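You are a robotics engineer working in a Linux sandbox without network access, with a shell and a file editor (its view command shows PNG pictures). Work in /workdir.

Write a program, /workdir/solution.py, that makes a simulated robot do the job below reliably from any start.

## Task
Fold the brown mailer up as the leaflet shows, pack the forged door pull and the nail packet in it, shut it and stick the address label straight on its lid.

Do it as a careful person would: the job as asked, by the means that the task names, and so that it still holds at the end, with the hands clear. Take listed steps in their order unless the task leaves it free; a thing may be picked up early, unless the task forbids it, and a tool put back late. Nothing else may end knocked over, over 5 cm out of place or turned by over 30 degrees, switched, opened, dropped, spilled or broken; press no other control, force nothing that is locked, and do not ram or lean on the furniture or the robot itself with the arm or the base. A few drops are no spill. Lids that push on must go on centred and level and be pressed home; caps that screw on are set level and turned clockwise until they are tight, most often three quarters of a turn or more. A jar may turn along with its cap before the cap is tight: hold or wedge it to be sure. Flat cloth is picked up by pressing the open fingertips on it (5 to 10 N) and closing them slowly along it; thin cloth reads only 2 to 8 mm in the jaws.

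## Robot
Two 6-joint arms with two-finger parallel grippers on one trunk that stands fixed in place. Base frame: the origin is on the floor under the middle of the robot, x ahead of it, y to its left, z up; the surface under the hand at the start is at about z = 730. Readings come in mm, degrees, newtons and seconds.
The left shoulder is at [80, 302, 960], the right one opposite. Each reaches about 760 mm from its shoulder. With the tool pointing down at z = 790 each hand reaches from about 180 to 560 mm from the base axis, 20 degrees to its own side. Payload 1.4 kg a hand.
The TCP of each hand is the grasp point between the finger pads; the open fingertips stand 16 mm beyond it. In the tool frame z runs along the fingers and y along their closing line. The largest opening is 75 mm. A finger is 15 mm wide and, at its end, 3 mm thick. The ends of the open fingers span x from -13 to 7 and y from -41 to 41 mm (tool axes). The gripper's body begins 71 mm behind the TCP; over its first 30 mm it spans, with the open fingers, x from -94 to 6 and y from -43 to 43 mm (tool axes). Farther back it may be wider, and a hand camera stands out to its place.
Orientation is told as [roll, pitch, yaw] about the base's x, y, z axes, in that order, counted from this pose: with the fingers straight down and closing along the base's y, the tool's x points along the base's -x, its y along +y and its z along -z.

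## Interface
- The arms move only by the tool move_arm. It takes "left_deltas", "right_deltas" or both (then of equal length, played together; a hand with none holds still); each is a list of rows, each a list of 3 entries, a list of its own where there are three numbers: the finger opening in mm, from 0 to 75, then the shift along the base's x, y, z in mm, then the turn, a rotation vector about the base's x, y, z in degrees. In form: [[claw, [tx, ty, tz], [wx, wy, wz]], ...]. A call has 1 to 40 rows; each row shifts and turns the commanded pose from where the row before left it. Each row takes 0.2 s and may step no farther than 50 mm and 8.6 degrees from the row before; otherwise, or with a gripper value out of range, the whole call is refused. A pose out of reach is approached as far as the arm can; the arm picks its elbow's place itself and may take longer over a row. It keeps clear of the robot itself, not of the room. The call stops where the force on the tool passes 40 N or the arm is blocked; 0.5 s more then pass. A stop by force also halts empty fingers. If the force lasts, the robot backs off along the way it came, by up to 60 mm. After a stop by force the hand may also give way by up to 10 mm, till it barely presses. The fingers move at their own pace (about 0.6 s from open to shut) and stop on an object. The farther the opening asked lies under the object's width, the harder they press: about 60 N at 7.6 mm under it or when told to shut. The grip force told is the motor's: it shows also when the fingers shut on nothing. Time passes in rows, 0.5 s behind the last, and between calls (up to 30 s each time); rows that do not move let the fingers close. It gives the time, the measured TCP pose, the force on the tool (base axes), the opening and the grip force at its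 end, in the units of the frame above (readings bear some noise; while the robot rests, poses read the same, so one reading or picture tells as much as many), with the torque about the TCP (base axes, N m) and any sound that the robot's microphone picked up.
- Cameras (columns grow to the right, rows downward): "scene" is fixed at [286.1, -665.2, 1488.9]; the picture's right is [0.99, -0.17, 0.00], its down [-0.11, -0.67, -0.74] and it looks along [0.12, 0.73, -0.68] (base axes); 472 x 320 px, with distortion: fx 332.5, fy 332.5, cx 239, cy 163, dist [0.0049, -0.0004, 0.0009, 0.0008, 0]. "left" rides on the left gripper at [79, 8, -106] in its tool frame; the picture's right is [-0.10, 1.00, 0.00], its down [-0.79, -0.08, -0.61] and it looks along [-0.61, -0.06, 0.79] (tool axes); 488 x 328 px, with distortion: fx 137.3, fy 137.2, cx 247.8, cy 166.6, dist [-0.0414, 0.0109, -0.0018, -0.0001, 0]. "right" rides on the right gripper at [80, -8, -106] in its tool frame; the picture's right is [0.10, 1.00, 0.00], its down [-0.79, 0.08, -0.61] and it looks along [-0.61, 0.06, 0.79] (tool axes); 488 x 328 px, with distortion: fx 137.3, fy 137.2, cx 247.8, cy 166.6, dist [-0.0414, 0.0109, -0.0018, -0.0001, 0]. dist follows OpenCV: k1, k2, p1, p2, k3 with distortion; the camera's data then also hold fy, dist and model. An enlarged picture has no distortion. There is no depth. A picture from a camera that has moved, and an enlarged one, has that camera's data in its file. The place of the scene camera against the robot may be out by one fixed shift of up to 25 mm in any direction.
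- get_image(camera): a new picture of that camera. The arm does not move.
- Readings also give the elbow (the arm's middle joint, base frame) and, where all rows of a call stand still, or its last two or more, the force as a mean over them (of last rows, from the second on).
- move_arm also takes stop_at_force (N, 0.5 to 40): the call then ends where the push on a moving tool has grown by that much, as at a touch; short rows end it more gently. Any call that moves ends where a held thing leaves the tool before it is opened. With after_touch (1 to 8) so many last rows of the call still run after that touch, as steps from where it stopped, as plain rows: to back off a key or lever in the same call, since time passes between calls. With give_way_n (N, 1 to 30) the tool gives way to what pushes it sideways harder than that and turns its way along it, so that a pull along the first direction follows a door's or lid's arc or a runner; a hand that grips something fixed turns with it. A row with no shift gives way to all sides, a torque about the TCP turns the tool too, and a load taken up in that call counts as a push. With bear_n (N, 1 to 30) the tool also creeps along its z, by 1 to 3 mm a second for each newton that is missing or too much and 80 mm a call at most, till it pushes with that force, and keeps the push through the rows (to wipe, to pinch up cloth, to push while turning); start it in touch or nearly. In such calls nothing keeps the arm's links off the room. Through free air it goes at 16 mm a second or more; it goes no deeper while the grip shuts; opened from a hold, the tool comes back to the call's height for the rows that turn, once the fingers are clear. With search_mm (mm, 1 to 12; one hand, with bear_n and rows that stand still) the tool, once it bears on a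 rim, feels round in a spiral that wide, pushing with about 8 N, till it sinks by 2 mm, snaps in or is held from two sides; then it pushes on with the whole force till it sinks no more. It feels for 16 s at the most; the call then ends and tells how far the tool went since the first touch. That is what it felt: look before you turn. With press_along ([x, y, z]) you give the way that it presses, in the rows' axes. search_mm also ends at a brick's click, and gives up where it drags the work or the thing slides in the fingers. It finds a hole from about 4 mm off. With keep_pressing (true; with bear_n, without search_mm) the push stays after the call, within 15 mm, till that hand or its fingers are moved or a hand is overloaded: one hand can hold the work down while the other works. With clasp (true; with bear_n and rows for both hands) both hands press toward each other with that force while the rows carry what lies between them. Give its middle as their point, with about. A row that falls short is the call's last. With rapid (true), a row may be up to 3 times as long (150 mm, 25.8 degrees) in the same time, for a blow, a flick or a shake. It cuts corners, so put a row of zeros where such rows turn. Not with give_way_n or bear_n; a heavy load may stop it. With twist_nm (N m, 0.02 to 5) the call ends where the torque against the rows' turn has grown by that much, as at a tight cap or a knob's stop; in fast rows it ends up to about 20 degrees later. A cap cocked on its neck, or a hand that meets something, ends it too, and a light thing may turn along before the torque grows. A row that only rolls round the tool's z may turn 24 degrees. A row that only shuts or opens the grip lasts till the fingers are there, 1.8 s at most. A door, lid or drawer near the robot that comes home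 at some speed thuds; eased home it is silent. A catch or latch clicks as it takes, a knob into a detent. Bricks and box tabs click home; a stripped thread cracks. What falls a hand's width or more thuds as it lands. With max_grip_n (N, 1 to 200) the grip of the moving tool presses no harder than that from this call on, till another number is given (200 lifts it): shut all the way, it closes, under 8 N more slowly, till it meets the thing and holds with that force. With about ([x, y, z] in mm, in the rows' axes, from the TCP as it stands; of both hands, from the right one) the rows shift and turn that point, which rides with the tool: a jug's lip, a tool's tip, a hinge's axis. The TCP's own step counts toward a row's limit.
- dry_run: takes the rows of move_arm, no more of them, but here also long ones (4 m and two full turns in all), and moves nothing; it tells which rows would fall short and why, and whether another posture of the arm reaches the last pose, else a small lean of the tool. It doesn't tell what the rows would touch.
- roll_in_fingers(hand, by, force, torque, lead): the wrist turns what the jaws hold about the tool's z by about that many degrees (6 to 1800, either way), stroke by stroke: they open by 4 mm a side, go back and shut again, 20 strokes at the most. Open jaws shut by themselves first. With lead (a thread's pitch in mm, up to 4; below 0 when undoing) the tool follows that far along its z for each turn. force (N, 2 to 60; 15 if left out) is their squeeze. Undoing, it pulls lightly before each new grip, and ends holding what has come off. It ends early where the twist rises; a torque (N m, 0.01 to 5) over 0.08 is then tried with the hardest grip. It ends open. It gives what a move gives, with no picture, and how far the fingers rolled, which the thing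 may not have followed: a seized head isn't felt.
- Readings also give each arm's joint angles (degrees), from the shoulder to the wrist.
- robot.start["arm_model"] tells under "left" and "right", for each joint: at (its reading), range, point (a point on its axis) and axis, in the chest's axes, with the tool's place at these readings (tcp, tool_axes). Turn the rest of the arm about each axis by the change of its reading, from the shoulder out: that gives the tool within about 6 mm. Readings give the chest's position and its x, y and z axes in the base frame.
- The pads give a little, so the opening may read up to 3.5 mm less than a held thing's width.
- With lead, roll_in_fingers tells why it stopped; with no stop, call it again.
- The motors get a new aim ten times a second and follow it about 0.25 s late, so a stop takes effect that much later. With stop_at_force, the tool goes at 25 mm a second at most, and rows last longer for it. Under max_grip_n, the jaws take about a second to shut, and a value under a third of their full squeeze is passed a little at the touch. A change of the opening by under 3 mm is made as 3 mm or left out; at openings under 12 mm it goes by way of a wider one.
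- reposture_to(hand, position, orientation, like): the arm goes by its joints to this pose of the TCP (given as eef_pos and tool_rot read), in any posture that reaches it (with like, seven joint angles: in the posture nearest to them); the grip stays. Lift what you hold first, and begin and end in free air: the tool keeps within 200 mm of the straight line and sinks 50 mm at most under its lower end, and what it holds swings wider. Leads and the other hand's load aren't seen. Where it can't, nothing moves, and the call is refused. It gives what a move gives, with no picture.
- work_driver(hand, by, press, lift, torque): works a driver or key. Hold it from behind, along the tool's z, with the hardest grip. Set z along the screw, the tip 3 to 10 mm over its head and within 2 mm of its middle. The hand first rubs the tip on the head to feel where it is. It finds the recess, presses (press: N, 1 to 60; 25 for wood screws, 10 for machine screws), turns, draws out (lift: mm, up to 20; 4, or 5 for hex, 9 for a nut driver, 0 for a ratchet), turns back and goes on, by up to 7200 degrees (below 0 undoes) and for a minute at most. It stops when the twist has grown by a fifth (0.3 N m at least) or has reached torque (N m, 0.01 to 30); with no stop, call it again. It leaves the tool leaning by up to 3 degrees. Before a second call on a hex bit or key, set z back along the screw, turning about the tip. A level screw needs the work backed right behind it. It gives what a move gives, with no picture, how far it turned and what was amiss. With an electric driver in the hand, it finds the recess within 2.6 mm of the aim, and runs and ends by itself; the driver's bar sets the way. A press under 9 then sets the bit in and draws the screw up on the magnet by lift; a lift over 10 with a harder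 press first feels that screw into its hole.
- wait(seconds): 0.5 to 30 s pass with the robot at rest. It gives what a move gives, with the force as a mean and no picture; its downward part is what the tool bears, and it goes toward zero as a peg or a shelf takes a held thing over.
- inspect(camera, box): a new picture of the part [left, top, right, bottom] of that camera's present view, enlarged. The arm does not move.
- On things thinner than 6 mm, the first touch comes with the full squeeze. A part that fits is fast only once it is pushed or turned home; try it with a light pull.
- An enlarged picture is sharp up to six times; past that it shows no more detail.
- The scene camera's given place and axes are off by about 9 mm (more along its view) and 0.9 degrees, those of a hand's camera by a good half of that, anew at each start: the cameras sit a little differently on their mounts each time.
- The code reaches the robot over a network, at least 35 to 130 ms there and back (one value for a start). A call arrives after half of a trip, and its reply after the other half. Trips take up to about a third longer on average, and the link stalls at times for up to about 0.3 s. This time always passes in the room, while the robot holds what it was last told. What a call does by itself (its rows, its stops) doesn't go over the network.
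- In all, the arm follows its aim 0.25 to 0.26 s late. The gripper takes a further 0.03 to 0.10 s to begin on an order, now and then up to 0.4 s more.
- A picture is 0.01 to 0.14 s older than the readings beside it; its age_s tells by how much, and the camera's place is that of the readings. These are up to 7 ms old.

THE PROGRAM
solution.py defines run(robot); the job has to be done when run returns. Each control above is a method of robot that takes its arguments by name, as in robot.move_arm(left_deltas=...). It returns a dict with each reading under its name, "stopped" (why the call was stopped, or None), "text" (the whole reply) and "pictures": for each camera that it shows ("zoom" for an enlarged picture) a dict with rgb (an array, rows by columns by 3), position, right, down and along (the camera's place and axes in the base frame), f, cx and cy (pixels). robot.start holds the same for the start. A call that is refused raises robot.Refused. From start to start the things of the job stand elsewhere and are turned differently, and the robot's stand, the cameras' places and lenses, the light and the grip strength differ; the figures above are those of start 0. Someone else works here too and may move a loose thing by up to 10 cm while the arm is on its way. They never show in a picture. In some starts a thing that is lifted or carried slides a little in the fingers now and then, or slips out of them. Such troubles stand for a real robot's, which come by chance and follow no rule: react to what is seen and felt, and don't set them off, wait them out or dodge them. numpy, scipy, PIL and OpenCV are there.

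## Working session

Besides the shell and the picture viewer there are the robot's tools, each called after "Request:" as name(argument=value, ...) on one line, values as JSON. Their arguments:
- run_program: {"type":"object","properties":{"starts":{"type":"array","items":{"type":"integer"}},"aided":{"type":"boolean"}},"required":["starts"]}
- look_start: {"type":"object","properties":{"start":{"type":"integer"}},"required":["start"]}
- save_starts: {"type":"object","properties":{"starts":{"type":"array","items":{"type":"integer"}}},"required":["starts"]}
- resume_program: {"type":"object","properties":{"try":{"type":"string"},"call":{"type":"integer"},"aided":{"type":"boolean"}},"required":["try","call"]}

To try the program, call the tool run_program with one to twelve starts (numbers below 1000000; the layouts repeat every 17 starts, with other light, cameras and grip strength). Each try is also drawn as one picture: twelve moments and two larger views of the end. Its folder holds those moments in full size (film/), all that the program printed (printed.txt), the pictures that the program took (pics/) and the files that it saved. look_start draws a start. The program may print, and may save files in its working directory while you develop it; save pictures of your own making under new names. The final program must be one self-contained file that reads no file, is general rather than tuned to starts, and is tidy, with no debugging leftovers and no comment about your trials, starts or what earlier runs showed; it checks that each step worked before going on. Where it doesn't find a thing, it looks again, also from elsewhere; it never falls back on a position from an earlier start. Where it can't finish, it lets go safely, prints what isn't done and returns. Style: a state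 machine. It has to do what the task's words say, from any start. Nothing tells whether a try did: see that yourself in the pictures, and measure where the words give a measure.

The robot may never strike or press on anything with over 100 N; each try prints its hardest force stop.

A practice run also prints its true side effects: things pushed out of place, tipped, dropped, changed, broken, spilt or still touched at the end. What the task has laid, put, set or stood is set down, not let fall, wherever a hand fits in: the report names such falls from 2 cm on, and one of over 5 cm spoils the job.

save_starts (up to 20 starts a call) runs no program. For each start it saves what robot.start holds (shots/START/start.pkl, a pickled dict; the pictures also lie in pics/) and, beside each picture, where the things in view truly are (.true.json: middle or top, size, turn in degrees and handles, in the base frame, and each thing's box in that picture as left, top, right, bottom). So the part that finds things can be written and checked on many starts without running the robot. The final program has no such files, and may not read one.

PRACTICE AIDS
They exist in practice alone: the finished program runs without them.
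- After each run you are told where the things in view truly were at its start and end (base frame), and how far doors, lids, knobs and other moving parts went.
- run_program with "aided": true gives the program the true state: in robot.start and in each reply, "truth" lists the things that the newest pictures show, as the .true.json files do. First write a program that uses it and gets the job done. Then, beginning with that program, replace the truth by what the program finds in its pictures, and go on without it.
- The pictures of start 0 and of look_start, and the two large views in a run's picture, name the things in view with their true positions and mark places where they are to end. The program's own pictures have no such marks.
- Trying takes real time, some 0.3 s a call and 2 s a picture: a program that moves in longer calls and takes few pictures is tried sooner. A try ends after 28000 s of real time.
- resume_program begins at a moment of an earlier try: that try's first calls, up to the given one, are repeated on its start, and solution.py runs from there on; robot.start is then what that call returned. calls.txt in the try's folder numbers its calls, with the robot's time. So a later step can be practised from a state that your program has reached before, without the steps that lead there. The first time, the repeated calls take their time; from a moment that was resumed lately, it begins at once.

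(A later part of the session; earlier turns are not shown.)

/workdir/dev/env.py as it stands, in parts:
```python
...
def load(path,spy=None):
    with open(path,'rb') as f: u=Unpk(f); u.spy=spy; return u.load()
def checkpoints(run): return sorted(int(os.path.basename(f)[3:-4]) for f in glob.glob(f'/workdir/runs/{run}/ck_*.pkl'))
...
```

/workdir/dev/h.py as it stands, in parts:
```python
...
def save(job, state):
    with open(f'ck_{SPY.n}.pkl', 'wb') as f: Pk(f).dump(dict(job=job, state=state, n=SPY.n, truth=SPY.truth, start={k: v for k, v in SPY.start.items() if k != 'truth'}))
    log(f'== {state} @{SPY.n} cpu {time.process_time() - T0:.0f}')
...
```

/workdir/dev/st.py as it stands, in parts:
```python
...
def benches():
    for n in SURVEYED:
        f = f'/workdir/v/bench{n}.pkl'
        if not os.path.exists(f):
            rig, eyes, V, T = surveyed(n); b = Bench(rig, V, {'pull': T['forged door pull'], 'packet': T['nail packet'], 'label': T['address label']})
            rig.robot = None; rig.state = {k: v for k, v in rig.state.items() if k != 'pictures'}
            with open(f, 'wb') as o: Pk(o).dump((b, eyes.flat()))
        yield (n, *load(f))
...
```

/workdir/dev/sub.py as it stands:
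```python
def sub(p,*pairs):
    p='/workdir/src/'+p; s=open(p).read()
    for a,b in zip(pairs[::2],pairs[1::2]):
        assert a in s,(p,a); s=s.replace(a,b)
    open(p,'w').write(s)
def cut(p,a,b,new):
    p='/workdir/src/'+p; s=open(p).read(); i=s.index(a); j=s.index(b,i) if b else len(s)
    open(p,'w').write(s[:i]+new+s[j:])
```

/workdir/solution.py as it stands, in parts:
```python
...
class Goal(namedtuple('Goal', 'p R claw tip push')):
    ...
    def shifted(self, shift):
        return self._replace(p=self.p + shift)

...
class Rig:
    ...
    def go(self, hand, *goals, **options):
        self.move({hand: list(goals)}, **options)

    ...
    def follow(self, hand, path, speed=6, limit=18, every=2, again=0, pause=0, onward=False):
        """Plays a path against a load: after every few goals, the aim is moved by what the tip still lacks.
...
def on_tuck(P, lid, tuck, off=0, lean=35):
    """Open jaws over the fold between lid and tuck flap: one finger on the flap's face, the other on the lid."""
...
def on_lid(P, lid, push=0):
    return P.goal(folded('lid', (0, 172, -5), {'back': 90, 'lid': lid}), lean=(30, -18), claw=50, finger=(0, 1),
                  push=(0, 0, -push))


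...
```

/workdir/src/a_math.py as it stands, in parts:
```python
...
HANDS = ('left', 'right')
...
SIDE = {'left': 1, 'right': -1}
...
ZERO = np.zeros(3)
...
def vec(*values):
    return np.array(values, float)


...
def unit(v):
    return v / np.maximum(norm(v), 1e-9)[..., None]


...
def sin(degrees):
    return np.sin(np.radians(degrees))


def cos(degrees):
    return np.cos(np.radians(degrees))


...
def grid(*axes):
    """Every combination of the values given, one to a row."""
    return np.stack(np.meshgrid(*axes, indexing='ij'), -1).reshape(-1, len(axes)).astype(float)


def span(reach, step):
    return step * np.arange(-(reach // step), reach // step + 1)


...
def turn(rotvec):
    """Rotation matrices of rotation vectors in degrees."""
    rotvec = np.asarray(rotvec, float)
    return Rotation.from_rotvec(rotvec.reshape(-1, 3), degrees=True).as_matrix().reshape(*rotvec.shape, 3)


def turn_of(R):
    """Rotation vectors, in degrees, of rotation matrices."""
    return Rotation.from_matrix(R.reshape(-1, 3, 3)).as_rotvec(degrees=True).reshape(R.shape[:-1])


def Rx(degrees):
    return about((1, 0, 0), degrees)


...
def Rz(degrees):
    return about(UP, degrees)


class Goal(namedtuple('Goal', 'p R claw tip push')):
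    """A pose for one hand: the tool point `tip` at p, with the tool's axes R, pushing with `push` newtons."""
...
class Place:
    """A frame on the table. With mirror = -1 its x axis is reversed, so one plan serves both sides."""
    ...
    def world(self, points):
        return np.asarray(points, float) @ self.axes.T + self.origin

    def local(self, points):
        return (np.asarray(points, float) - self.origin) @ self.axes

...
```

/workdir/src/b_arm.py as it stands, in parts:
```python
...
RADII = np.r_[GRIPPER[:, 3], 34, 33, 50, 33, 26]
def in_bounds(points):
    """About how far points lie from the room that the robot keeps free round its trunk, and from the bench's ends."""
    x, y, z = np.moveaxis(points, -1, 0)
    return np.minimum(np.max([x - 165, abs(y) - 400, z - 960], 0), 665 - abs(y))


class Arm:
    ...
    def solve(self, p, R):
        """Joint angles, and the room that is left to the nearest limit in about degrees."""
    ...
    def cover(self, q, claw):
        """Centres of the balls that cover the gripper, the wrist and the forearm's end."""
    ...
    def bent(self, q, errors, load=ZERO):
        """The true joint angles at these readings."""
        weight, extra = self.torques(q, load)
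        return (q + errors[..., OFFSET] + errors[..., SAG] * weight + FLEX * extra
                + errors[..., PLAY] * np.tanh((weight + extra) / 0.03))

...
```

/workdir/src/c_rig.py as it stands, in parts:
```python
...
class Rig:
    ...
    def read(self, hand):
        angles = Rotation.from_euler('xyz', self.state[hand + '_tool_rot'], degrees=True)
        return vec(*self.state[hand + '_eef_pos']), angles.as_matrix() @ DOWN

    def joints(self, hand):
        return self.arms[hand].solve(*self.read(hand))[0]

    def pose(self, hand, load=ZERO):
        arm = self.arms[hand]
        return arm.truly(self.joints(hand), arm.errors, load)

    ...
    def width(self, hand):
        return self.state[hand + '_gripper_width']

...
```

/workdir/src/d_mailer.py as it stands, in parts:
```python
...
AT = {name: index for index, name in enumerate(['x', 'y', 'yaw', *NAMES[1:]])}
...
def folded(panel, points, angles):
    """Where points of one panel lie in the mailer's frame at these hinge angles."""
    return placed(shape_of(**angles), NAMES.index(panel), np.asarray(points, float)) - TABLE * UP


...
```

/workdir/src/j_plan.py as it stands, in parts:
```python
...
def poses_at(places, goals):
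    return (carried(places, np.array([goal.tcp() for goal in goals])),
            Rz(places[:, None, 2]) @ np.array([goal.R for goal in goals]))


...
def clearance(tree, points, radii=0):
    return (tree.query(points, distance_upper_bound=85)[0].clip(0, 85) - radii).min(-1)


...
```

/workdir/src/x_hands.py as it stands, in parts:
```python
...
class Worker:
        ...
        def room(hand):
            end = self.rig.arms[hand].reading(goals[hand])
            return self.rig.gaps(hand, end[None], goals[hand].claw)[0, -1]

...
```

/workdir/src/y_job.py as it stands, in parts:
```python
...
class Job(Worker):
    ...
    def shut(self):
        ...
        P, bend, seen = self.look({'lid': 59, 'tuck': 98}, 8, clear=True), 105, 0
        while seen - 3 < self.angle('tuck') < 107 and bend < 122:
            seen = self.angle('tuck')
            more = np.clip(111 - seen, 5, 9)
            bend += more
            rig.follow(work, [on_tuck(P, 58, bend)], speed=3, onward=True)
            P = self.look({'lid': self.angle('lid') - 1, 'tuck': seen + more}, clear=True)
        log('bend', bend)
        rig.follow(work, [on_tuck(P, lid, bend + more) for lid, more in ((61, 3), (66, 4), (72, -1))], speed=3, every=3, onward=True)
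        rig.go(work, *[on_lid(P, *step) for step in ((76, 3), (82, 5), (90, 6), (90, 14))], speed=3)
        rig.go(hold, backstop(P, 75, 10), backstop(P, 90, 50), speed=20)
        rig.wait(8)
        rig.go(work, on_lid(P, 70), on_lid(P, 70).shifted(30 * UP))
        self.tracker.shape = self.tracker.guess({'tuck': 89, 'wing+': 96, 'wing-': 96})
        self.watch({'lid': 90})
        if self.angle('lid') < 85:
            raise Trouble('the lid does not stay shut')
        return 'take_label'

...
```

```bash
cd /workdir && cat dev/st.py | head -30; sed -n 1,30p dev/env.py; ./pv 088_start29 3 0.8 754 760 762 && cp v/m.png v/a.png && ./pv 088_start20 3 0.8 751 759 761 && python3 -c "
from PIL import Image
a,b=Image.open('v/a.png'),Image.open('v/m.png'); c=Image.new('RGB',(a.width,a.height*2)); c.paste(a,(0,0)); c.paste(b,(0,a.height)); c.save('v/m.png')"
```

```text
exec(open('/workdir/dev/env.py').read())
def benches():
    for n in SURVEYED:
        f = f'/workdir/v/bench{n}.pkl'
        if not os.path.exists(f):
            rig, eyes, V, T = surveyed(n); b = Bench(rig, V, {'pull': T['forged door pull'], 'packet': T['nail packet'], 'label': T['address label']})
            rig.robot = None; rig.state = {k: v for k, v in rig.state.items() if k != 'pictures'}
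            with open(f, 'wb') as o: Pk(o).dump((b, eyes.flat()))
        yield (n, *load(f))
def why(b, stage, m, shape, place):
    pairs = STAGES[stage].poses(Place(ZERO, 0, m)); fixed = cKDTree(b.fixed()); out = []
    for hand, goals in zip(hands_of(stage, m), zip(*pairs)):
        arm = b.rig.arms[hand]; p, R = poses_at(place[None], goals); lee, balls = posture(arm, p, R); q, room = arm.solve(p, R)
        free = clearance(fixed, balls, RADII)[0]; tr = (in_bounds(balls) - RADII).min(-1)[0]
        out.append(f'{hand}: room {room.min():.0f}@{room.argmin()} bounds {tr.min():.0f}@{tr.argmin()} free {free.min():.0f}@{free.argmin()}')
    return ' '.join(out) + f' rim {clearance(fixed, carried(place[None], rim_of(shape)))[0]:.0f}'
"""offline environment: exec this"""
import pickle, json, glob, os, sys, time
for f in sorted(glob.glob('/workdir/src/*.py')): exec(compile(open(f).read(), f, 'exec'))
from PIL import Image, ImageDraw
np.set_printoptions(precision=1, suppress=True, linewidth=200)
def start_of(n): return pickle.load(open(f'/workdir/shots/{n}/start.pkl','rb'))
def truth_of(n):
    T={}
    for c in ['scene','left','right']:
        for t in json.load(open(f'/workdir/shots/{n}/pics/000_{c}.true.json'))['things']: T[t['name']]=t
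    return T
def montage(ims,cols,path='/workdir/v/m.png',scale=1):
    w=int(max(i.shape[1] for i in ims)*scale); h=int(max(i.shape[0] for i in ims)*scale); W=Image.new('RGB',(w*min(cols,len(ims)),h*((len(ims)+cols-1)//cols)))
    for k,i in enumerate(ims): W.paste(Image.fromarray(i).resize((int(i.shape[1]*scale),int(i.shape[0]*scale)),Image.LANCZOS),((k%cols)*w,(k//cols)*h))
    W.save(path)
class Fake:
    def __init__(s,start): s.start=start
def survey_log(n): return pickle.load(open(glob.glob(f'/workdir/runs/07[23]_start{n}/log.pkl')[0],'rb'))
SURVEYED=[n for n in range(17) if n!=9]
def views_of(L,rig,eyes):
    V=[]
    for l in L: rig.state=l['state']; V.append(eyes.locate(View(l['pic'],l['cam'],rig)))
    return V
def draw(view,shape,nudge=np.zeros(6),pairs=None,text='',up=1,img=None):
    im=cv2.resize(view.rgb if img is None else img,None,fx=up,fy=up,interpolation=cv2.INTER_CUBIC); e=edges_of(view,shape); uv=view.pixels(placed(shape,RIM_PANEL[e.index],e.flat),nudge)
    for p,b in zip(uv,e.backed): cv2.circle(im,tuple(np.rint((p+.5)*up-.5).astype(int)),int(up>1),(0,255,255) if b else (0,255,0),-1)
    if pairs is not None:
        for p in pairs[1]:
            if np.isfinite(p).all(): cv2.circle(im,tuple(np.rint((p+.5)*up-.5).astype(int)),0,(255,0,0),-1)
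    cv2.putText(im,text,(3,14),0,.5,(255,255,0),1); return im
```

View /workdir/v/m.png

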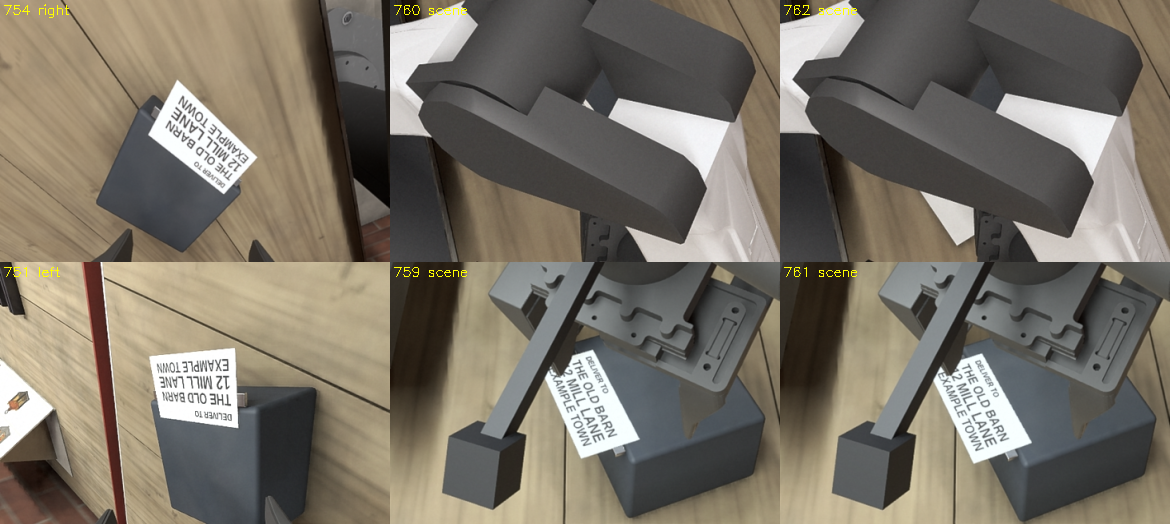

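```bash
cd /workdir && export OMP_NUM_THREADS=1 && cat > dev/lp.py <<'EOF'
exec(open('/workdir/dev/st.py').read())
def pinch_goal(L,turn,slope,roll,out,z):
    R = L.axes @ Rz(turn) @ Rx(-90 - slope) @ Rz(roll) * [1, L.mirror, 1]
    return Goal(L.world((29 + out * sin(turn), -12 - out * cos(turn), z)), R, 26, vec(1, 0, 16), ZERO)
for n,b,flat in benches():
    label=b.places['label']; feeder = cKDTree(np.r_[b.furniture, label.world(grid(span(60, 6), np.arange(2, 120, 6), np.arange(0, 76, 6)))]); out=[]
    for hand,arm in b.rig.arms.items():
      for mir in (-SIDE[hand],SIDE[hand]):
        for roll in (180,0):
            L=Place(label.xy,label.yaw,mir); best=[]
            for slope in (7,12,17,22,27,32):
                turns=list(range(5,116,10))
                goals=[pinch_goal(L,t,slope,roll,*s) for t in turns for s in ((30,73),(0,73),(8,105))]
                p,R=poses_at(ZERO[None],goals); q,room=arm.solve(p,R); read=2*q-arm.bent(q,arm.errors); balls=arm.cover(read,26)
                parts=np.stack([np.minimum(room,arm.room(read))-3,(in_bounds(balls)-RADII).min(-1)/2,clearance(feeder,arm.cover(q,26)[...,10:,:],RADII[10:])+5],-1).reshape(-1,3,3).min(1)
                k=parts.min(1).argmax(); best.append((slope,turns[k],parts[k]))
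            ok=[x for x in best if x[2].min()>3]; x=ok[0] if ok else max(best,key=lambda x:x[2].min())
            if x[2].min()>-12: out.append(f"{hand[0]}{'n' if mir==-SIDE[hand] else 'f'}{roll} s{x[0]} t{x[1]} {x[2].round().astype(int)}")
    print(n,label.xy.round(),round(label.yaw),*out,sep=' ')
EOF
python3 dev/lp.py | sed 's/\[ */[/g; s/  */ /g'
```

```text
0 [367. -306.] -126 ln180 s7 t55 [27 57 40] ln0 s7 t65 [16 41 40] lf0 s32 t5 [-5 -11 40] rn180 s7 t95 [5 3 40] rn0 s7 t105 [5 20 40] rf180 s12 t25 [8 21 40] rf0 s7 t35 [-1 32 40]
1 [398. -314.] -60 ln180 s7 t105 [23 35 37] ln0 s7 t115 [18 23 40] rn180 s12 t5 [9 10 40] rn0 s7 t35 [-2 22 40] rf180 s12 t95 [10 20 40] rf0 s17 t115 [-2 49 40]
2 [409. -362.] -62 ln180 s7 t95 [24 33 40] ln0 s7 t115 [21 29 40] rn180 s12 t5 [7 17 40] rn0 s12 t35 [-7 0 40] rf180 s12 t75 [11 11 40] rf0 s32 t5 [17 -3 40]
3 [297. -395.] -69 ln180 s7 t115 [16 15 18] ln0 s27 t115 [13 6 40] rn180 s12 t5 [6 -1 40] rn0 s7 t15 [2 4 40] rf180 s17 t115 [9 12 19] rf0 s7 t115 [6 11 40]
4 [460. -336.] -55 ln180 s7 t95 [23 42 40] ln0 s7 t105 [24 25 40] rn180 s7 t5 [6 33 40] rn0 s7 t5 [-7 6 40] rf180 s7 t85 [5 38 40] rf0 s17 t5 [17 9 40]
5 [491. -195.] -92 ln180 s7 t85 [28 91 40] ln0 s7 t85 [16 62 40] lf0 s7 t5 [3 6 40] rn180 s7 t55 [9 56 40] rn0 s27 t35 [10 9 40] rf180 s7 t25 [12 30 40] rf0 s17 t15 [3 4 40]
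6 [516. -283.] -120 ln180 s7 t25 [25 64 40] ln0 s7 t15 [26 30 40] lf0 s7 t5 [18 22 40] rn180 s7 t75 [11 51 40] rn0 s17 t5 [10 27 40] rf180 s7 t5 [12 51 40] rf0 s12 t5 [4 26 40]
7 [319. -328.] -96 ln180 s7 t95 [31 37 40] ln0 s7 t95 [17 19 40] rn180 s17 t65 [14 4 40] rn0 s12 t75 [5 6 40] rf180 s22 t75 [10 11 40] rf0 s12 t75 [5 17 40]
8 [436. -123.] -123 ln180 s7 t55 [21 80 40] ln0 s7 t55 [6 52 40] lf180 s32 t35 [28 1 40] lf0 s22 t5 [13 3 40] rn180 s7 t105 [6 50 37] rn0 s12 t5 [6 10 40] rf180 s12 t5 [5 34 40]
10 [520. -338.] -54 ln180 s7 t75 [13 39 40] ln0 s7 t105 [13 45 40] rn180 s7 t5 [10 40 40] rn0 s7 t5 [3 38 40] rf180 s7 t85 [9 54 40] rf0 s12 t5 [10 38 40]
11 [489. -271.] -87 ln180 s7 t75 [29 71 40] ln0 s7 t55 [19 22 40] rn180 s7 t45 [7 50 40] rn0 s32 t15 [12 9 40] rf180 s7 t45 [7 43 40] rf0 s32 t5 [12 8 40]
12 [291. -330.] -73 ln180 s7 t115 [27 15 18] ln0 s7 t115 [14 3 40] rn180 s27 t45 [20 7 40] rn0 s17 t55 [5 3 40] rf180 s27 t115 [6 11 24] rf0 s22 t115 [6 11 40]
13 [539. -192.] -88 ln180 s7 t75 [31 91 40] ln0 s7 t25 [25 25 40] lf0 s7 t5 [6 23 40] rn180 s7 t55 [10 77 40] rn0 s22 t35 [9 34 40] rf180 s7 t35 [11 47 40] rf0 s7 t35 [3 30 40]
14 [377. -122.] -88 ln180 s7 t95 [15 54 40] ln0 s7 t105 [4 44 40] lf180 s32 t5 [6 -9 40] rn180 s12 t65 [10 26 40] rn0 s7 t95 [0 60 40] rf180 s22 t45 [10 4 40] rf0 s17 t55 [-7 -1 40]
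15 [368. -345.] -118 ln180 s7 t55 [28 43 40] ln0 s7 t65 [20 29 40] rn180 s17 t85 [15 4 40] rn0 s7 t85 [5 12 40] rf180 s7 t35 [4 17 40] rf0 s7 t45 [3 34 40]
16 [356. -213.] -93 ln180 s7 t95 [23 50 40] ln0 s7 t105 [9 40 40] rn180 s7 t75 [5 11 40] rn0 s7 t85 [5 28 40] rf180 s22 t55 [9 3 40] rf0 s17 t65 [-1 13 40]
```

```bash
cd /workdir && cp src/y_job.py /tmp/y_keep.py && python3 - <<'EOF'
exec(open('/workdir/dev/sub.py').read())
sub('y_job.py', """        rig.follow(work, [on_tuck(P, lid, bend + more) for lid, more in ((61, 3), (66, 4), (72, -1))], speed=3, every=3, onward=True)
        rig.go(work, *[on_lid(P, *step) for step in ((76, 3), (82, 5), (90, 6), (90, 14))], speed=3)
""", """        for lid, more in ((61, 3), (66, 4), (69, 2), (72, -1)):
            rig.go(work, on_tuck(P, lid, bend + more).shifted(rig.bias[work]), speed=3)
        for step in ((76, 3), (82, 5), (90, 6), (90, 14)):
            rig.go(work, on_lid(P, *step), speed=3)
""")
EOF
cat src/x_hands.py src/y_job.py | grep -n "log('bend'\|self.watch({'lid': 90})"; L=$(cat src/x_hands.py src/y_job.py | grep -n "log('bend'" | cut -d: -f1); SNAP="'shut',$L,$((L+8)),'right','scene'" TRIES=1 STOP=take_label TRUTH=0 ./b 088_start23 724; tail -1 solution.py
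```

```text
633:        log('bend', bend)
642:        self.watch({'lid': 90})
undefined T0 in save
undefined T0 in run
RES=''; GOTO=''; STOP='take_label'; TRUTH=0; SNAP=('shut',633,641,'right','scene'); TRIES=1; JOB0=1542; JOB1=2308
```

Request:
resume_program(try="088_start23", call=724, aided=true)

```text
start 23: the program ran to its end; ended at 1445 s after 92 calls; force stops 0; side effects: none; picture: runs/089_start23/film.png
truly, at the start (base frame, mm): brown mailer middle [431.0, -50.0, 731.0], turned -57.0 degrees; forged door pull middle [513.0, 173.0, 744.0], turned 11.0 degrees; brown mailer inside top [435.0, -48.0, 733.0], turned -57.0 degrees; nail packet middle [330.0, 217.0, 739.0], turned -38.0 degrees; address label middle [514.0, -289.0, 805.0], turned -121.0 degrees; brown mailer left inner wall middle [337.0, 93.0, 731.0], turned to 0.0 degrees (shut 90.0, open 0.0); brown mailer left wall top middle [353.0, 69.0, 731.0], turned to 0.0 degrees (shut 90.0, open 0.0); brown mailer left outer wall middle [369.0, 45.0, 731.0], turned to -0.0 degrees (shut 90.0, open 0.0); brown mailer left front ear middle [306.0, -2.0, 731.0], turned to -0.0 degrees (shut 90.0, open 0.0); brown mailer left back ear middle [437.0, 83.0, 731.0], turned to 0.0 degrees (shut 90.0, open 0.0); brown mailer front wall middle [365.0, -94.0, 731.0], turned to 0.0 degrees (shut 90.0, open 0.0); brown mailer left lid wing middle [512.0, 117.0, 731.0], turned to 0.0 degrees (shut 90.0, open 0.0); brown mailer back wall middle [498.0, -6.0, 731.0], turned to -0.0 degrees (shut 90.0, open 0.0); brown mailer right front ear middle [425.0, -184.0, 731.0], turned to -0.0 degrees (shut 90.0, open 0.0); brown mailer lid middle [563.0, 36.0, 731.0], turned to -0.0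 degrees (shut 90.0, open 0.0); brown mailer right outer wall middle [494.0, -145.0, 731.0], turned to -0.0 degrees (shut 90.0, open 0.0)
truly, at the end (base frame, mm): brown mailer middle [380.0, 29.0, 731.0], turned -92.0 degrees; forged door pull middle [361.0, 26.0, 747.0], turned -92.0 degrees; brown mailer inside top [384.0, 29.0, 733.0], turned -92.0 degrees; nail packet middle [399.0, 30.0, 742.0], turned -92.0 degrees; address label middle [514.0, -289.0, 805.0], turned -121.0 degrees; brown mailer tuck flap middle [362.0, 29.0, 871.0], turned to 69.3 degrees (shut 90.0, open 0.0); brown mailer lid middle [409.0, 28.0, 829.0], turned to 28.4 degrees (shut 90.0, open 0.0); brown mailer right lid wing middle [389.0, -47.0, 821.0], turned to 94.1 degrees (shut 90.0, open 0.0); brown mailer left lid wing middle [395.0, 104.0, 821.0], turned to 95.0 degrees (shut 90.0, open 0.0); brown mailer right wall top middle [377.0, -56.0, 783.0], turned to 88.3 degrees (shut 90.0, open 0.0); brown mailer left wall top middle [383.0, 114.0, 782.0], turned to 91.2 degrees (shut 90.0, open 0.0); brown mailer front wall middle [326.0, 31.0, 757.0], turned to 89.7 degrees (shut 90.0, open 0.0); brown mailer right outer wall middle [377.0, -60.0, 757.0], turned to 89.4 degrees (shut 90.0, open 0.0); brown mailer left outer wall middle [383.0, 117.0, 757.0], turned to 89.4 degrees (shut 90.0, open 0.0); brown mailer left inner wall middle [383.0, 110.0, 757.0], turned to 88.0 degrees (shut 90.0, open 0.0); brown mailer back wall middle [434.0, 27.0, 757.0], turned to 90.1 degrees (shut 90.0, open 0.0)
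truly, parts that move: brown mailer left inner wall turns from 90 (shut) to 0 (open) degrees: 0 at the start, 0 to 109.4 on the way, 88 at the end; brown mailer left wall top turns from 90 (shut) to 0 (open) degrees: 0 at the start, -0.2 to 98.7 on the way, 91.2 at the end; brown mailer left outer wall turns from 90 (shut) to 0 (open) degrees: -0 at the start, -0 to 90.5 on the way, 89.4 at the end; brown mailer left front ear turns from 90 (shut) to 0 (open) degrees: -0 at the start, -74.9 to 147.1 on the way, 89.5 at the end; brown mailer left back ear turns from 90 (shut) to 0 (open) degrees: 0 at the start, -57.6 to 140 on the way, 89.5 at the end; brown mailer front wall turns from 90 (shut) to 0 (open) degrees: 0 at the start, 0 to 159.7 on the way, 89.7 at the end; brown mailer left lid wing turns from 90 (shut) to 0 (open) degrees: 0 at the start, 0 to 165.4 on the way, 95 at the end; brown mailer back wall turns from 90 (shut) to 0 (open) degrees: -0 at the start, -0.3 to 155.9 on the way, 90.1 at the end
shut: the lid does not stay shut
shut @816 cpu 24 wall 148
```

```bash
cd /workdir; ./tr 089_start23 764 806 | sed -E 's/ (fe|be|o|t|i|w)[+-]-?[0-9]+//g' | tr ';' '\n' | cut -c1-140; ./pv 089_start23 4 0.68 772-794
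```

```text
#766 shut (414,29,-89) fr90 ba92 li58 tu110 ERR [1.9 -1.2 -1. ] 0.72 tuck:-12
767 shut:631 lF[-1 3 17] g0.0 rF[-8 -4 3] g38.2
#770 shut (414,29,-89) fr90 ba92 li57 tu120 ERR [2.1 -1.1 -1. ] 0.62
bend 114.0
771 shut:635 lF[-1 4 15] g0.0 rF[-1 -2 5] g38.2
#773 [408. 27.] -90.0 tuck flap:117 tips [6 63 -3] [-1 -38 80]
774 shut:635 lF[-1 3 15] g0.0 rF[-3 -1 5] g38.2
#776 [408. 27.] -90.0 lid:62 tuck flap:119 tips [6 63 -3] [-2 -40 75]
777 shut:635 lF[-1 3 15] g0.0 rF[-4 -2 6] g38.2
#779 [408. 27.] -90.0 lid:65 tips [6 63 -3] [-2 -41 66]
780 shut:635 lF[0 3 16] g0.0 rF[-2 -1 5] g38.2
#782 [408. 27.] -90.0 lid:68 tips [6 63 -3] [-2 -41 60]
783 shut:637 lF[0 2 15] g0.0 rF[-3 -5 10] g49.9
#785 [405. 32.] -91.0 lid:36 tuck flap:108 tips [6 63 -3] [-3 -7 82]
786 shut:637 lF[-1 4 16] g0.0 rF[3 0 8] g51.1
#788 [400. 37.] -92.0 tips [6 63 -3] [-12 15 91]
789 shut:637 lF[0 2 15] g0.0 rF[0 -6 14] g51.3
#791 [399. 37.] -92.0 lid:38 tuck flap:113 tips [6 63 -3] [-14 14 83]
792 shut:637 lF[-1 3 16] g0.0 rF[-1 -7 17] g51.3
#794 [399. 37.] -92.0 tips [6 63 -3] [-15 14 78]
795 shut:638 lF[-11 2 1] g0.0 rF[1 -3 17] g51.3
#797 [399. 37.] -92.0 tips [6 63 -3] [-15 14 74]
798 wait shut:639 lF[-3 0 2] g0.0 rF[1 -2 16] g51.5
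#800 [399. 37.] -92.0 tips [9 93 51] [-14 14 74]
801 shut:640 lF[0 0 1] g0.0 rF[0 0 0] g49.9 stopped in row 4 (right hand): the held thing left the tool
 the commanded pose is now the measured one
#803 [380. 29.] -92.0 lid:26 tuck flap:80 tips [8 89 50] [-14 14 74]
804 shut:640 lF[0 0 0] g0.0 rF[3 2 -4] g49.9
#806 [380. 29.] -92.0 tuck flap:76 tips [8 89 51] [-7 -2 110]
```

View /workdir/v/m.png

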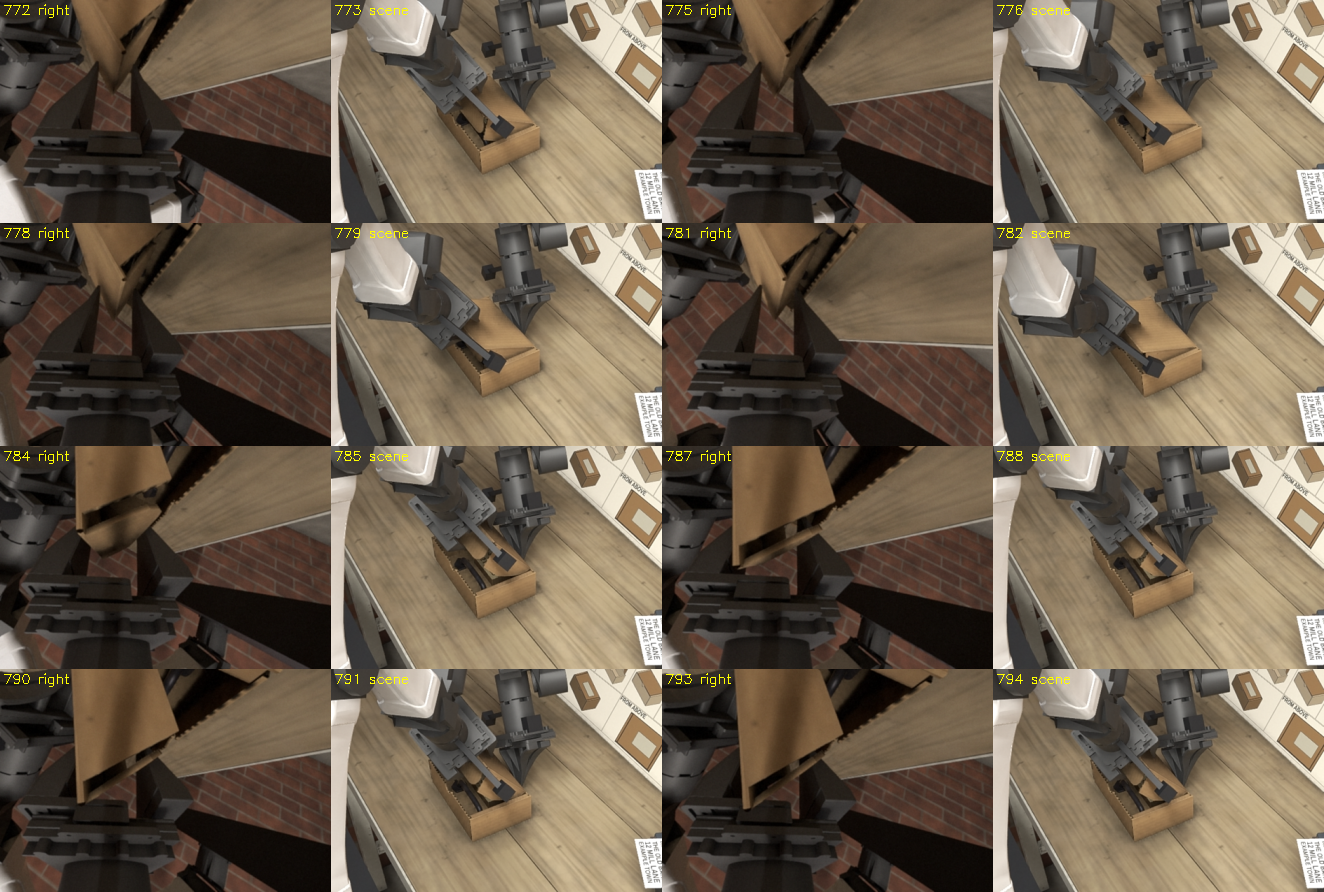

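```bash
cd /workdir && cat > dev/cm.py <<'EOF'
import sys; ARGS=sys.argv[1:]; sys.argv=sys.argv[:1]
exec(open('/workdir/dev/env.py').read())
run,lo,hi,h=ARGS[0],int(ARGS[1]),int(ARGS[2]),ARGS[3]
M=pickle.load(open(f'/workdir/runs/{run}/moves.pkl','rb')); job=load(f'/workdir/runs/{run}/ck_{checkpoints(run)[-1]}.pkl')['job']; rig=job.rig; arm=rig.arms[h]
for m in M:
    if lo<=m['n']<=hi and h+'_deltas' in m['k']:
        p,R=m['cmd'][h]
        for c,d,w in m['k'][h+'_deltas']: p=p+d; R=turn(np.array(w))@R
        rig.state=m['r']; q=rig.joints(h); qc,room=arm.solve(p,R); pm,Rm=rig.read(h)
        print(m['n'],len(m['k'][h+'_deltas']),'cmd',p,'miss',pm-p,turn_of(Rm@R.T),'qc',qc,'dq',q-qc,'room',round(room),'F',m['r'][h+'_wrist_force'],m['r'][h+'_moment'])
EOF
python3 dev/cm.py 089_start23 767 792 right | sed 's/\[ */[/g; s/  */ /g'
```

```text
767 3 cmd [394.6 16.4 832.2] miss [-8.1 -0.7 -3. ] [0.1 1. 0.5] qc [45. 24.7 120.5 -6.6 82.5 -52.4] dq [0.4 -0.5 1.3 -0.2 -0.6 0.5] room 55 F [-7.9, -4.4, 3.1] [0.03, -0.04, -0.01]
771 2 cmd [395.8 16.5 827. ] miss [-11.5 -0.3 -3. ] [0.2 2.3 1. ] qc [45.3 25.5 121.7 -9.5 83.6 -52.7] dq [0.3 -0.7 0.9 1.2 -1.8 0.7] room 53 F [-1.3, -1.5, 4.7] [-0.02, 0.21, 0.07]
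774 3 cmd [394.5 15.5 819.1] miss [-12.6 0.7 -3.9] [0.4 2.6 1. ] qc [46.8 26.5 125.5 -17.1 87.4 -54.1] dq [0.4 -0.7 0.9 1.3 -1.9 1.1] room 49 F [-2.9, -1.0, 4.8] [0.0, 0.2, 0.03]
777 2 cmd [391.2 15.7 814. ] miss [-11.4 0.7 -4.3] [0.6 2.3 0.9] qc [48.5 27.5 129.1 -24.7 91. -55.5] dq [0.4 -0.6 1.1 0.6 -1.8 1.3] room 46 F [-3.7, -1.9, 5.5] [-0.02, 0.21, 0.04]
780 3 cmd [387.5 15.8 808.6] miss [-9.5 0.9 -4.9] [0.4 2.2 1. ] qc [50.2 29.3 132.4 -32.6 94.5 -57.1] dq [0.3 -0.4 0.8 0.8 -1.8 1. ] room 43 F [-1.8, -0.8, 5.2] [0.01, 0.2, 0.04]
783 6 cmd [372.8 15.9 802.7] miss [26.3 10.8 20.1] [1.8 -9.4 1.2] qc [45.8 30.2 112.8 6.7 80.7 -46.2] dq [0.3 -1.2 0.8 -7. 4.1 -3.8] room 62 F [-2.8, -4.8, 10.2] [-0.04, -0.74, 0.08]
786 4 cmd [368. 15. 792.5] miss [30.3 14.4 21.9] [3.1 -9.9 0.8] qc [46.2 31.2 114.1 4.7 80.7 -45.7] dq [0.1 -1. 0.6 -8.3 3.7 -3.4] room 61 F [3.0, 0.2, 8.2] [-0.08, -0.49, -0.01]
789 4 cmd [365.3 13.7 781.7] miss [33.1 16.5 26.9] [3.2 -10.8 1. ] qc [46.3 32.5 114.9 3. 80.8 -45.4] dq [0.2 -1.4 0.3 -8.2 4.2 -3.8] room 60 F [0.3, -5.6, 14.5] [0.09, -0.64, 0.2]
792 8 cmd [351.6 2.2 770.1] miss [46.9 27.5 35.1] [5.4 -14.6 2. ] qc [46.3 33.2 115.4 5.8 80.4 -44.1] dq [0.3 -1.6 0. -11.7 4.9 -5.2] room 60 F [-0.9, -6.6, 17.4] [0.2, -0.99, 0.22]
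```

```bash
cd /workdir && cat > dev/tp.py <<'EOF'
"""tips in the box frame during shut: python3 dev/tp.py RUN..."""
import sys; ARGS=sys.argv[1:]; sys.argv=sys.argv[:1]
exec(open('/workdir/dev/env.py').read())
for run in ARGS:
    M=pickle.load(open(f'/workdir/runs/{run}/moves.pkl','rb')); job=load(f'/workdir/runs/{run}/ck_{checkpoints(run)[-1]}.pkl')['job']; rig=job.rig
    K=[k for k in pickle.load(open(f'/workdir/runs/{run}/looks.pkl','rb')) if 'shut' in k['where'] and 'watch' not in k['where']][:4]; out=[]
    for k in K:
        m=[m for m in M if m['n']<k['n']][-1]; rig.state=m['r']; h=min(HANDS,key=lambda h:abs(rig.width(h)-38)); P=Place(k['true'],k['true'][2])
        p,R=rig.pose(h); T=sorted([P.local(p+R@vec(1,s*19,16)) for s in (1,-1)],key=lambda t:t[1]); A={n:k['true'][AT[n]] for n in ('back','lid','tuck')}
        o=folded('tuck',(0,209.5,0),A); e=unit(folded('tuck',(0,239.5,0),A)-o); nrm=unit(folded('tuck',(0,209.5,-5),A)-o); ol=folded('lid',(0,209.5,0),A); nl=unit(folded('lid',(0,209.5,-5),A)-ol)
        out.append(f"({A['lid']:.0f},{A['tuck']:.0f}) tip{T[0][1:].round().astype(int)} r{(T[0]-o)@e:.0f} n{(T[0]-o)@nrm:.0f} far{(T[1]-ol)@nl:.0f}")
    print(run[-7:],' | '.join(out))
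P=Place(ZERO,0)
for s in ((49,77,3),(53,87),(56,97),(57,105),(58,114),(61,117),(66,118),(72,113)):
    g=on_tuck(P,*s); print(s,P.local(g.p)[1:].round(),P.local(g.p+g.R@(g.tip*[0,-2,0]))[1:].round(),end='; ')
EOF
python3 dev/tp.py 088_start{8,13,14,17,19,23,29,32,20,22,24,26} | sed 's/\[ */[/g; s/  */ /g'
```

```text
_start8 (48,72) tip[-53 108] r30 n3 far3 | (57,104) tip[-46 82] r27 n2 far7 | (58,113) tip[-42 78] r27 n2 far7
start13 (51,69) tip[-54 106] r24 n4 far6 | (67,94) tip[-49 75] r16 n0 far13 | (68,94) tip[-49 74] r17 n-1 far10 | (67,95) tip[-48 74] r16 n-1 far6
start14 (55,64) tip[-71 107] r39 n14 far-3 | (58,101) tip[-47 81] r25 n1 far8 | (60,109) tip[-44 78] r25 n0 far7
start17 (47,75) tip[-52 107] r29 n3 far2 | (54,109) tip[-41 83] r30 n-0 far6 | (50,72) tip[-52 107] r29 n3 far2 | (51,69) tip[-54 106] r28 n3 far3
start19 (54,68) tip[-70 106] r35 n15 far0 | (52,108) tip[-44 84] r33 n2 far3 | (52,114) tip[-41 82] r33 n2 far3
start23 (47,75) tip[-51 107] r30 n1 far1 | (58,110) tip[-40 81] r25 n-1 far11 | (56,121) tip[-35 81] r28 n-1 far10 | (49,74) tip[-51 106] r29 n2 far2
start29 (54,69) tip[-74 105] r41 n17 far-5 | (78,66) tip[-82 62] r26 n21 far4 | (56,98) tip[-48 85] r28 n2 far5 | (54,129) tip[-31 83] r29 n1 far7
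start32 (46,79) tip[-52 108] r30 n4 far2 | (57,108) tip[-44 83] r25 n2 far9 | (55,118) tip[-39 81] r28 n2 far8 | (49,75) tip[-53 107] r30 n5 far2
start20 (45,80) tip[-52 108] r33 n4 far-1 | (57,110) tip[-44 81] r26 n2 far8
start22 (47,74) tip[-53 108] r30 n3 far2 | (56,104) tip[-45 82] r28 n0 far7 | (55,118) tip[-37 79] r31 n-0 far6 | (50,73) tip[-55 105] r29 n4 far2
start24 (46,76) tip[-52 108] r31 n3 far0 | (60,106) tip[-44 79] r23 n0 far10 | (61,117) tip[-40 76] r24 n-0 far9
start26 (46,79) tip[-51 108] r30 n4 far1 | (52,111) tip[-41 84] r31 n1 far5 | (51,118) tip[-36 82] r34 n1 far4
(49, 77, 3) [-52. 107.] [-14. 113.]; (53, 87) [-50. 93.] [-12. 100.]; (56, 97) [-47. 85.] [-10. 91.]; (57, 105) [-44. 81.] [-12. 101.]; (58, 114) [-40. 78.] [-7. 96.]; (61, 117) [-40. 73.] [-7. 92.]; (66, 118) [-41. 65.] [-9. 86.]; (72, 113) [-44. 55.] [-16. 80.]; 
```

```bash
cd /workdir && python3 - <<'EOF'
exec(open('/workdir/dev/env.py').read())
for s in (8,13,14,17,19,23,29,32,20,22,24,26):
    K=[k for k in pickle.load(open(f'/workdir/runs/088_start{s}/looks.pkl','rb')) if 'shut' in k['where'] and 'watch' not in k['where']][:4]
    print(s,*[f"{(k['got']-k['true'])[AT['lid']]:+.0f}/{(k['got']-k['true'])[AT['back']]:+.0f}/{(k['got']-k['true'])[AT['tuck']]:+.0f}" + (f" tilt{k['tilt']}" if k['tilt']>1 else '') for k in K],end=' | ')
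EOF
echo; cat dev/tv.py; cat src/f_fit.py | sed -n '1,200p'
```

```text
8 +2/-2/-2 +3/-2/+2 +3/-2/-4 | 13 +2/-2/-2 +3/-2/-2 +1/-2/-5 +1/-2/-4 | 14 +2/+0/+1 +4/-2/-1 +3/-2/+1 | 17 +1/-2/-1 +3/-2/+14 +1/-1/-2 +0/-1/-2 | 19 +1/-2/+0 +2/-2/-2 +3/-2/-2 | 23 +3/-2/-4 +3/-2/-9 +3/-2/-2 +1/-1/-2 | 29 +2/-0/+1 -0/-2/+30 +2/-2/-2 +3/-2/-10 | 32 +3/-2/-3 +3/-2/-3 +2/-2/-2 +1/-1/-1 | 20 +3/-2/-2 +2/-2/-2 | 22 +2/-2/-1 +3/-2/-2 +3/-2/-3 +1/-1/+1 | 24 +2/-2/-3 +3/-2/-2 +2/-2/-2 | 26 +2/-2/-2 +2/-2/-11 +3/-2/-2 | 
"""python3 dev/tv.py RUN n[:t] ... : draws the fitted (or, with :t, true) shape on the three views of looks"""
import sys; ARGS=sys.argv[1:]; sys.argv=sys.argv[:1]
exec(open('/workdir/dev/track.py').read())
run=ARGS[0]; K,views,eyes=looks_of(run); ims=[]
try: C={o['n']:o for o in pickle.load(open(f'/workdir/v/chain_{run}.pkl','rb'))}
except Exception: C={}
for a in ARGS[1:]:
    n=int(a.split(':')[0]); k=[k for k in K if k['n']==n][0]; V=views(k); shape=k['true'] if ':t' in a else C.get(n,k)['got']
    fit=Fit(V,shape,np.zeros(len(AT)),6)
    for v,nd,m in zip(V,fit.nudges,fit.matches):
        if os.environ.get('CAMS') and v.camera[0] not in os.environ['CAMS']: continue
        uv=v.pixels(placed(shape,RIM_PANEL,RIM),nd); uv=uv[(abs(uv)<900).all(1)]; lo,hi=uv.min(0).clip(0)-8,np.minimum(uv.max(0),v.light.shape[::-1])+8; c,h=(lo+hi)/2,max((hi-lo)/[1.33,1])/2; up=180/h
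        M=np.array([[up,0,240-up*c[0]],[0,up,180-up*c[1]]]); im=cv2.warpAffine(np.dstack([(v.card.clip(0,1)*255).astype(np.uint8)]*3) if ':c' in a else v.rgb,M,(480,360),flags=cv2.INTER_CUBIC); e=edges_of(v,shape)
        for p,b in zip(v.pixels(placed(shape,RIM_PANEL[e.index],e.flat),nd),e.backed): cv2.circle(im,tuple(np.rint(M@[*p,1]).astype(int)),1,(0,255,255) if b else (0,255,0),-1)
        cv2.putText(im,a+' '+v.camera,(3,14),0,.5,(255,255,0),1); ims.append(im)
montage(ims,int(os.environ.get('COLS',3)))


# ---------------------------------------------------------------- finding the mailer in pictures

SHADOW = 0.5
# Points on the mailer's edges that one view shows: which of RIM they are, their place on the flat blank, the way
# out across the edge as the view sees it, and whether more card lies behind them.
Edges = namedtuple('Edges', 'index flat across backed')
# Such edges, the pixel at which each was found (not a number if it was not), the way across it, and how clear it is.
Pairs = namedtuple('Pairs', 'edges pixels normal merit')


def first_panel(origin, targets, R, t, skip):
    """The nearest panel, but for `skip`, on the ray through each target, and how far behind the target it lies."""
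    start, way = apply(inverse(R), origin - t), np.einsum('pji,nj->npi', R, unit(targets - origin))
    far = -start[:, 2] / np.where(abs(way[..., 2]) < 1e-6, 1e-6, way[..., 2])
    panels = np.arange(len(R))
    meets = (panel_at((start + far[..., None] * way).clip(-999, 999)) == panels) & (far > 0) & (panels != skip[:, None])
    far = np.where(meets, far, np.inf)
    return far.argmin(1), far.min(1) - norm(targets - origin)


def edges_of(view, shape, anywhere=False):
    R, t = frames(shape)
    own = R[RIM_PANEL]
    points, out, normal = apply(own, RIM) + t[RIM_PANEL], apply(own, RIM_OUT), own[..., 2]
    sight, far = unit(points - view.position), norm(points - view.position)
    across = unit(np.cross(np.cross(normal, out), sight))
    across *= np.where(dot(across, out) < 0, -1, 1)[:, None]
    face = CARD / 2 * np.clip(8 * dot(across, normal), -1, 1)[:, None]
    gap = np.maximum(2.5, 2 * far / view.focus[0])[:, None]
    _, cover = first_panel(view.position, points - 1.5 * out, R, t, RIM_PANEL)
    behind, depth = first_panel(view.position, points + face * normal + gap * across, R, t, RIM_PANEL)
    backed = np.isfinite(depth)
    flush = backed & (abs(dot(normal, R[behind, :, 2])) > cos(25)) & (depth * abs(dot(sight, normal)) < 6)
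    flush |= (RIM_NEXT >= 0) & (norm(apply(R[RIM_NEXT], RIM + 8 * RIM_OUT) + t[RIM_NEXT] - points - 8 * out) < 3.5)
    shown = (cover > -1) & (depth > -3 * gap[:, 0]) & ~flush
    shown &= anywhere | (sample(view.depth, view.pixels(points)) > far + 15)
    shown &= norm(np.cross(np.cross(normal, out), sight)) > 0.25
    return Edges(np.nonzero(shown)[0], (RIM + face * UP)[shown], across[shown], backed[shown])


def edge_strength(view, points, edges, nudge, reach):
    """How much each point's surroundings look like its edge, at offsets across it of up to about `reach` mm."""
    at, far = view.pixels(points, nudge), norm(points - view.position)
    along = unit(view.pixels(points + np.cross(edges.across, unit(points - view.position)), nudge) - at)
    normal = along[:, ::-1] * [1, -1]
    normal *= np.sign(dot(normal, view.pixels(points + edges.across, nudge) - at))[:, None]
    reach = np.clip(reach * view.focus[0] / np.median(far), 2.5, 40)
    step = max(0.5, reach / 14)
    offsets = span(reach + 8 * step, step)
    line = at[:, None] + offsets[:, None] * normal[:, None]
    card, light = (sum(sample(image, line + k * step * along[:, None]) for k in (-3, 0, 3)) / 3
                   for image in (view.card, view.light))
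    card[~(sample(view.depth, line) > far[:, None] - 10)] = np.nan
    card[light < np.fmax.accumulate(light, 1) - np.where(edges.backed, 9, SHADOW)[:, None]] *= 0
    fall, shade = (-6.3 * ndimage.gaussian_filter1d(values, 2.5, order=1, truncate=2.4) for values in (card, light))
    on_card = ndimage.minimum_filter1d(np.nan_to_num(card), 7) > 0.35
    strength = np.where(edges.backed[:, None], abs(shade) / 0.16 * on_card, fall)
    strength[np.isnan(fall)] = np.nan
    return at, normal, offsets[6:-6], strength[:, 6:-6]


def match(view, shape, nudge, reach):
    """Pairs the edges that a view should show with those that it does."""
    edges = edges_of(view, shape)
    if len(edges.index) < 3:
        return None
    at, normal, offsets, strength = edge_strength(view, placed(shape, RIM_PANEL[edges.index], edges.flat), edges,
                                                  nudge, reach)
    open_to_view = np.isfinite(strength[:, len(offsets) // 2]) & (sample(view.light, at - 2 * normal) > view.gloom)
    strength = np.nan_to_num(strength)
    before, here, after = strength[:, :-2], strength[:, 1:-1], strength[:, 2:]
    merit = np.where((here >= before) & (here > after) & (before > 0) & (after > 0) & (here > 0.35),
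                     np.minimum(here, 1) * (1 - 0.6 * (offsets[1:-1] / offsets[-1]) ** 2), 0)
    best = np.arange(len(at)), merit.argmax(1)
    vertex = (before - after)[best] / np.minimum(2 * (before - 2 * here + after)[best], -1e-6)
    offset = np.where(merit[best] > 0, offsets[1:-1][best[1]] + vertex * (offsets[1] - offsets[0]), np.nan)
    keep = open_to_view | np.isfinite(offset)
    return Pairs(Edges(*[column[keep] for column in edges]), (at + offset[:, None] * normal)[keep], normal[keep],
                 merit[best][keep])


class Fit:
    """The mailer's shape, and a nudge for each view, that lay its edges on those in the pictures.
    `spread` tells how far each entry of the shape may be from the guess."""

    def __init__(self, views, guess, spread, reach, start=None):
        self.views, self.guess, self.free = views, guess, np.nonzero(spread)[0]
        count = len(self.free)
        self.prior = np.diag(np.r_[spread[self.free] ** -2.0, np.zeros(6 * len(views))])
        self.slots = [np.arange(6) + count + 6 * k for k in range(len(views))]
        for view, slot in zip(views, self.slots):
            self.prior[np.ix_(slot, slot)] = np.linalg.inv(view.doubt)
        self.shape, self.nudges = (guess if start is None else start).copy(), np.zeros((len(views), 6))
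        self.change = np.r_[(self.shape - guess)[self.free], self.nudges.ravel()]
        while True:
            self.matches = [match(view, self.shape, nudge, reach) for view, nudge in zip(views, self.nudges)]
            for _ in range(3):
                self.improve(reach)
            if reach < 3:
                break
            reach *= 0.75

    def improve(self, reach):
        count = len(self.free)
        self.evidence, pull = np.zeros_like(self.prior), self.prior @ self.change
        self.expected, self.found = np.zeros((2, len(self.views), len(NAMES)))
        shapes = self.shape + 0.05 * np.r_[np.zeros((1, len(self.shape))), np.eye(len(self.shape))[self.free]]
        for k, (view, nudge, pairs) in enumerate(zip(self.views, self.nudges, self.matches)):
            if pairs is None:
                continue
            edges, targets, normal, _ = pairs
            points = placed(shapes, RIM_PANEL[edges.index], edges.flat)
            miss = dot(np.r_[view.pixels(points, nudge), view.pixels(points[0], nudge + 0.05 * np.eye(6))] - targets,
                       normal)
            slope, miss = np.nan_to_num(miss[1:] - miss[0]).T / 0.05, np.nan_to_num(miss[0], nan=999)
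            scale = view.focus[0] / norm(points[0] - view.position)
            noise = np.hypot(0.7, 0.6 * scale) * np.where(edges.backed, 1.5, 1)
            trust = 1 / (1 + (miss / np.maximum(noise, reach * scale / 5)) ** 2) ** 1.5
            weight = trust / (2 * noise) ** 2 / max(1, reach / 4)
            slot = np.r_[np.arange(count), self.slots[k]]
            self.evidence[np.ix_(slot, slot)] += slope.T @ (slope * weight[:, None])
            pull[slot] += slope.T @ (weight * miss)
            self.expected[k], self.found[k] = (np.bincount(RIM_PANEL[edges.index], values, len(NAMES))
                                               for values in (None, abs(miss) < 1.5 * noise))
        self.change -= np.linalg.solve(self.evidence + self.prior, pull)
        self.shape[self.free] = self.guess[self.free] + self.change[:count]
        self.nudges = self.change[count:].reshape(-1, 6)

    def share(self):
        """The part of the expected edges that was found."""
        return self.found.sum() / max(self.expected.sum(), 1)


def search(views, shape, moves, width):
    """Scores shifts and turns of the whole mailer by how far card lies inside its outline and none outside."""
    score, yaws = np.zeros(len(moves)), np.unique(moves[:, 2])
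    for view in views:
        edges = edges_of(view, shape, anywhere=True)
        pick = np.nonzero(~edges.backed)[0]
        pick = pick[::len(pick) // 90 + 1]
        points = placed(shape, RIM_PANEL[edges.index[pick]], edges.flat[pick]) - shape[:3] * [1, 1, 0]
        blur = cv2.GaussianBlur(view.card, (0, 0), 0.4 * width * view.focus[0] / norm(
            view.position - vec(*shape[:2], TABLE)))
        blur[view.depth < 1e4] = np.nan
        for yaw in yaws:
            rows = moves[:, 2] == yaw
            origins = (shape[:3] + moves[rows])[:, None] * [1, 1, 0]
            inside, outside = (sample(blur, view.pixels(origins + (points + k * edges.across[pick]) @ Rz(yaw).T))
                               for k in (-width, width))
            score[rows] += np.nan_to_num(np.minimum(inside, 1 - outside) - 0.25).sum(1)
    return score
```

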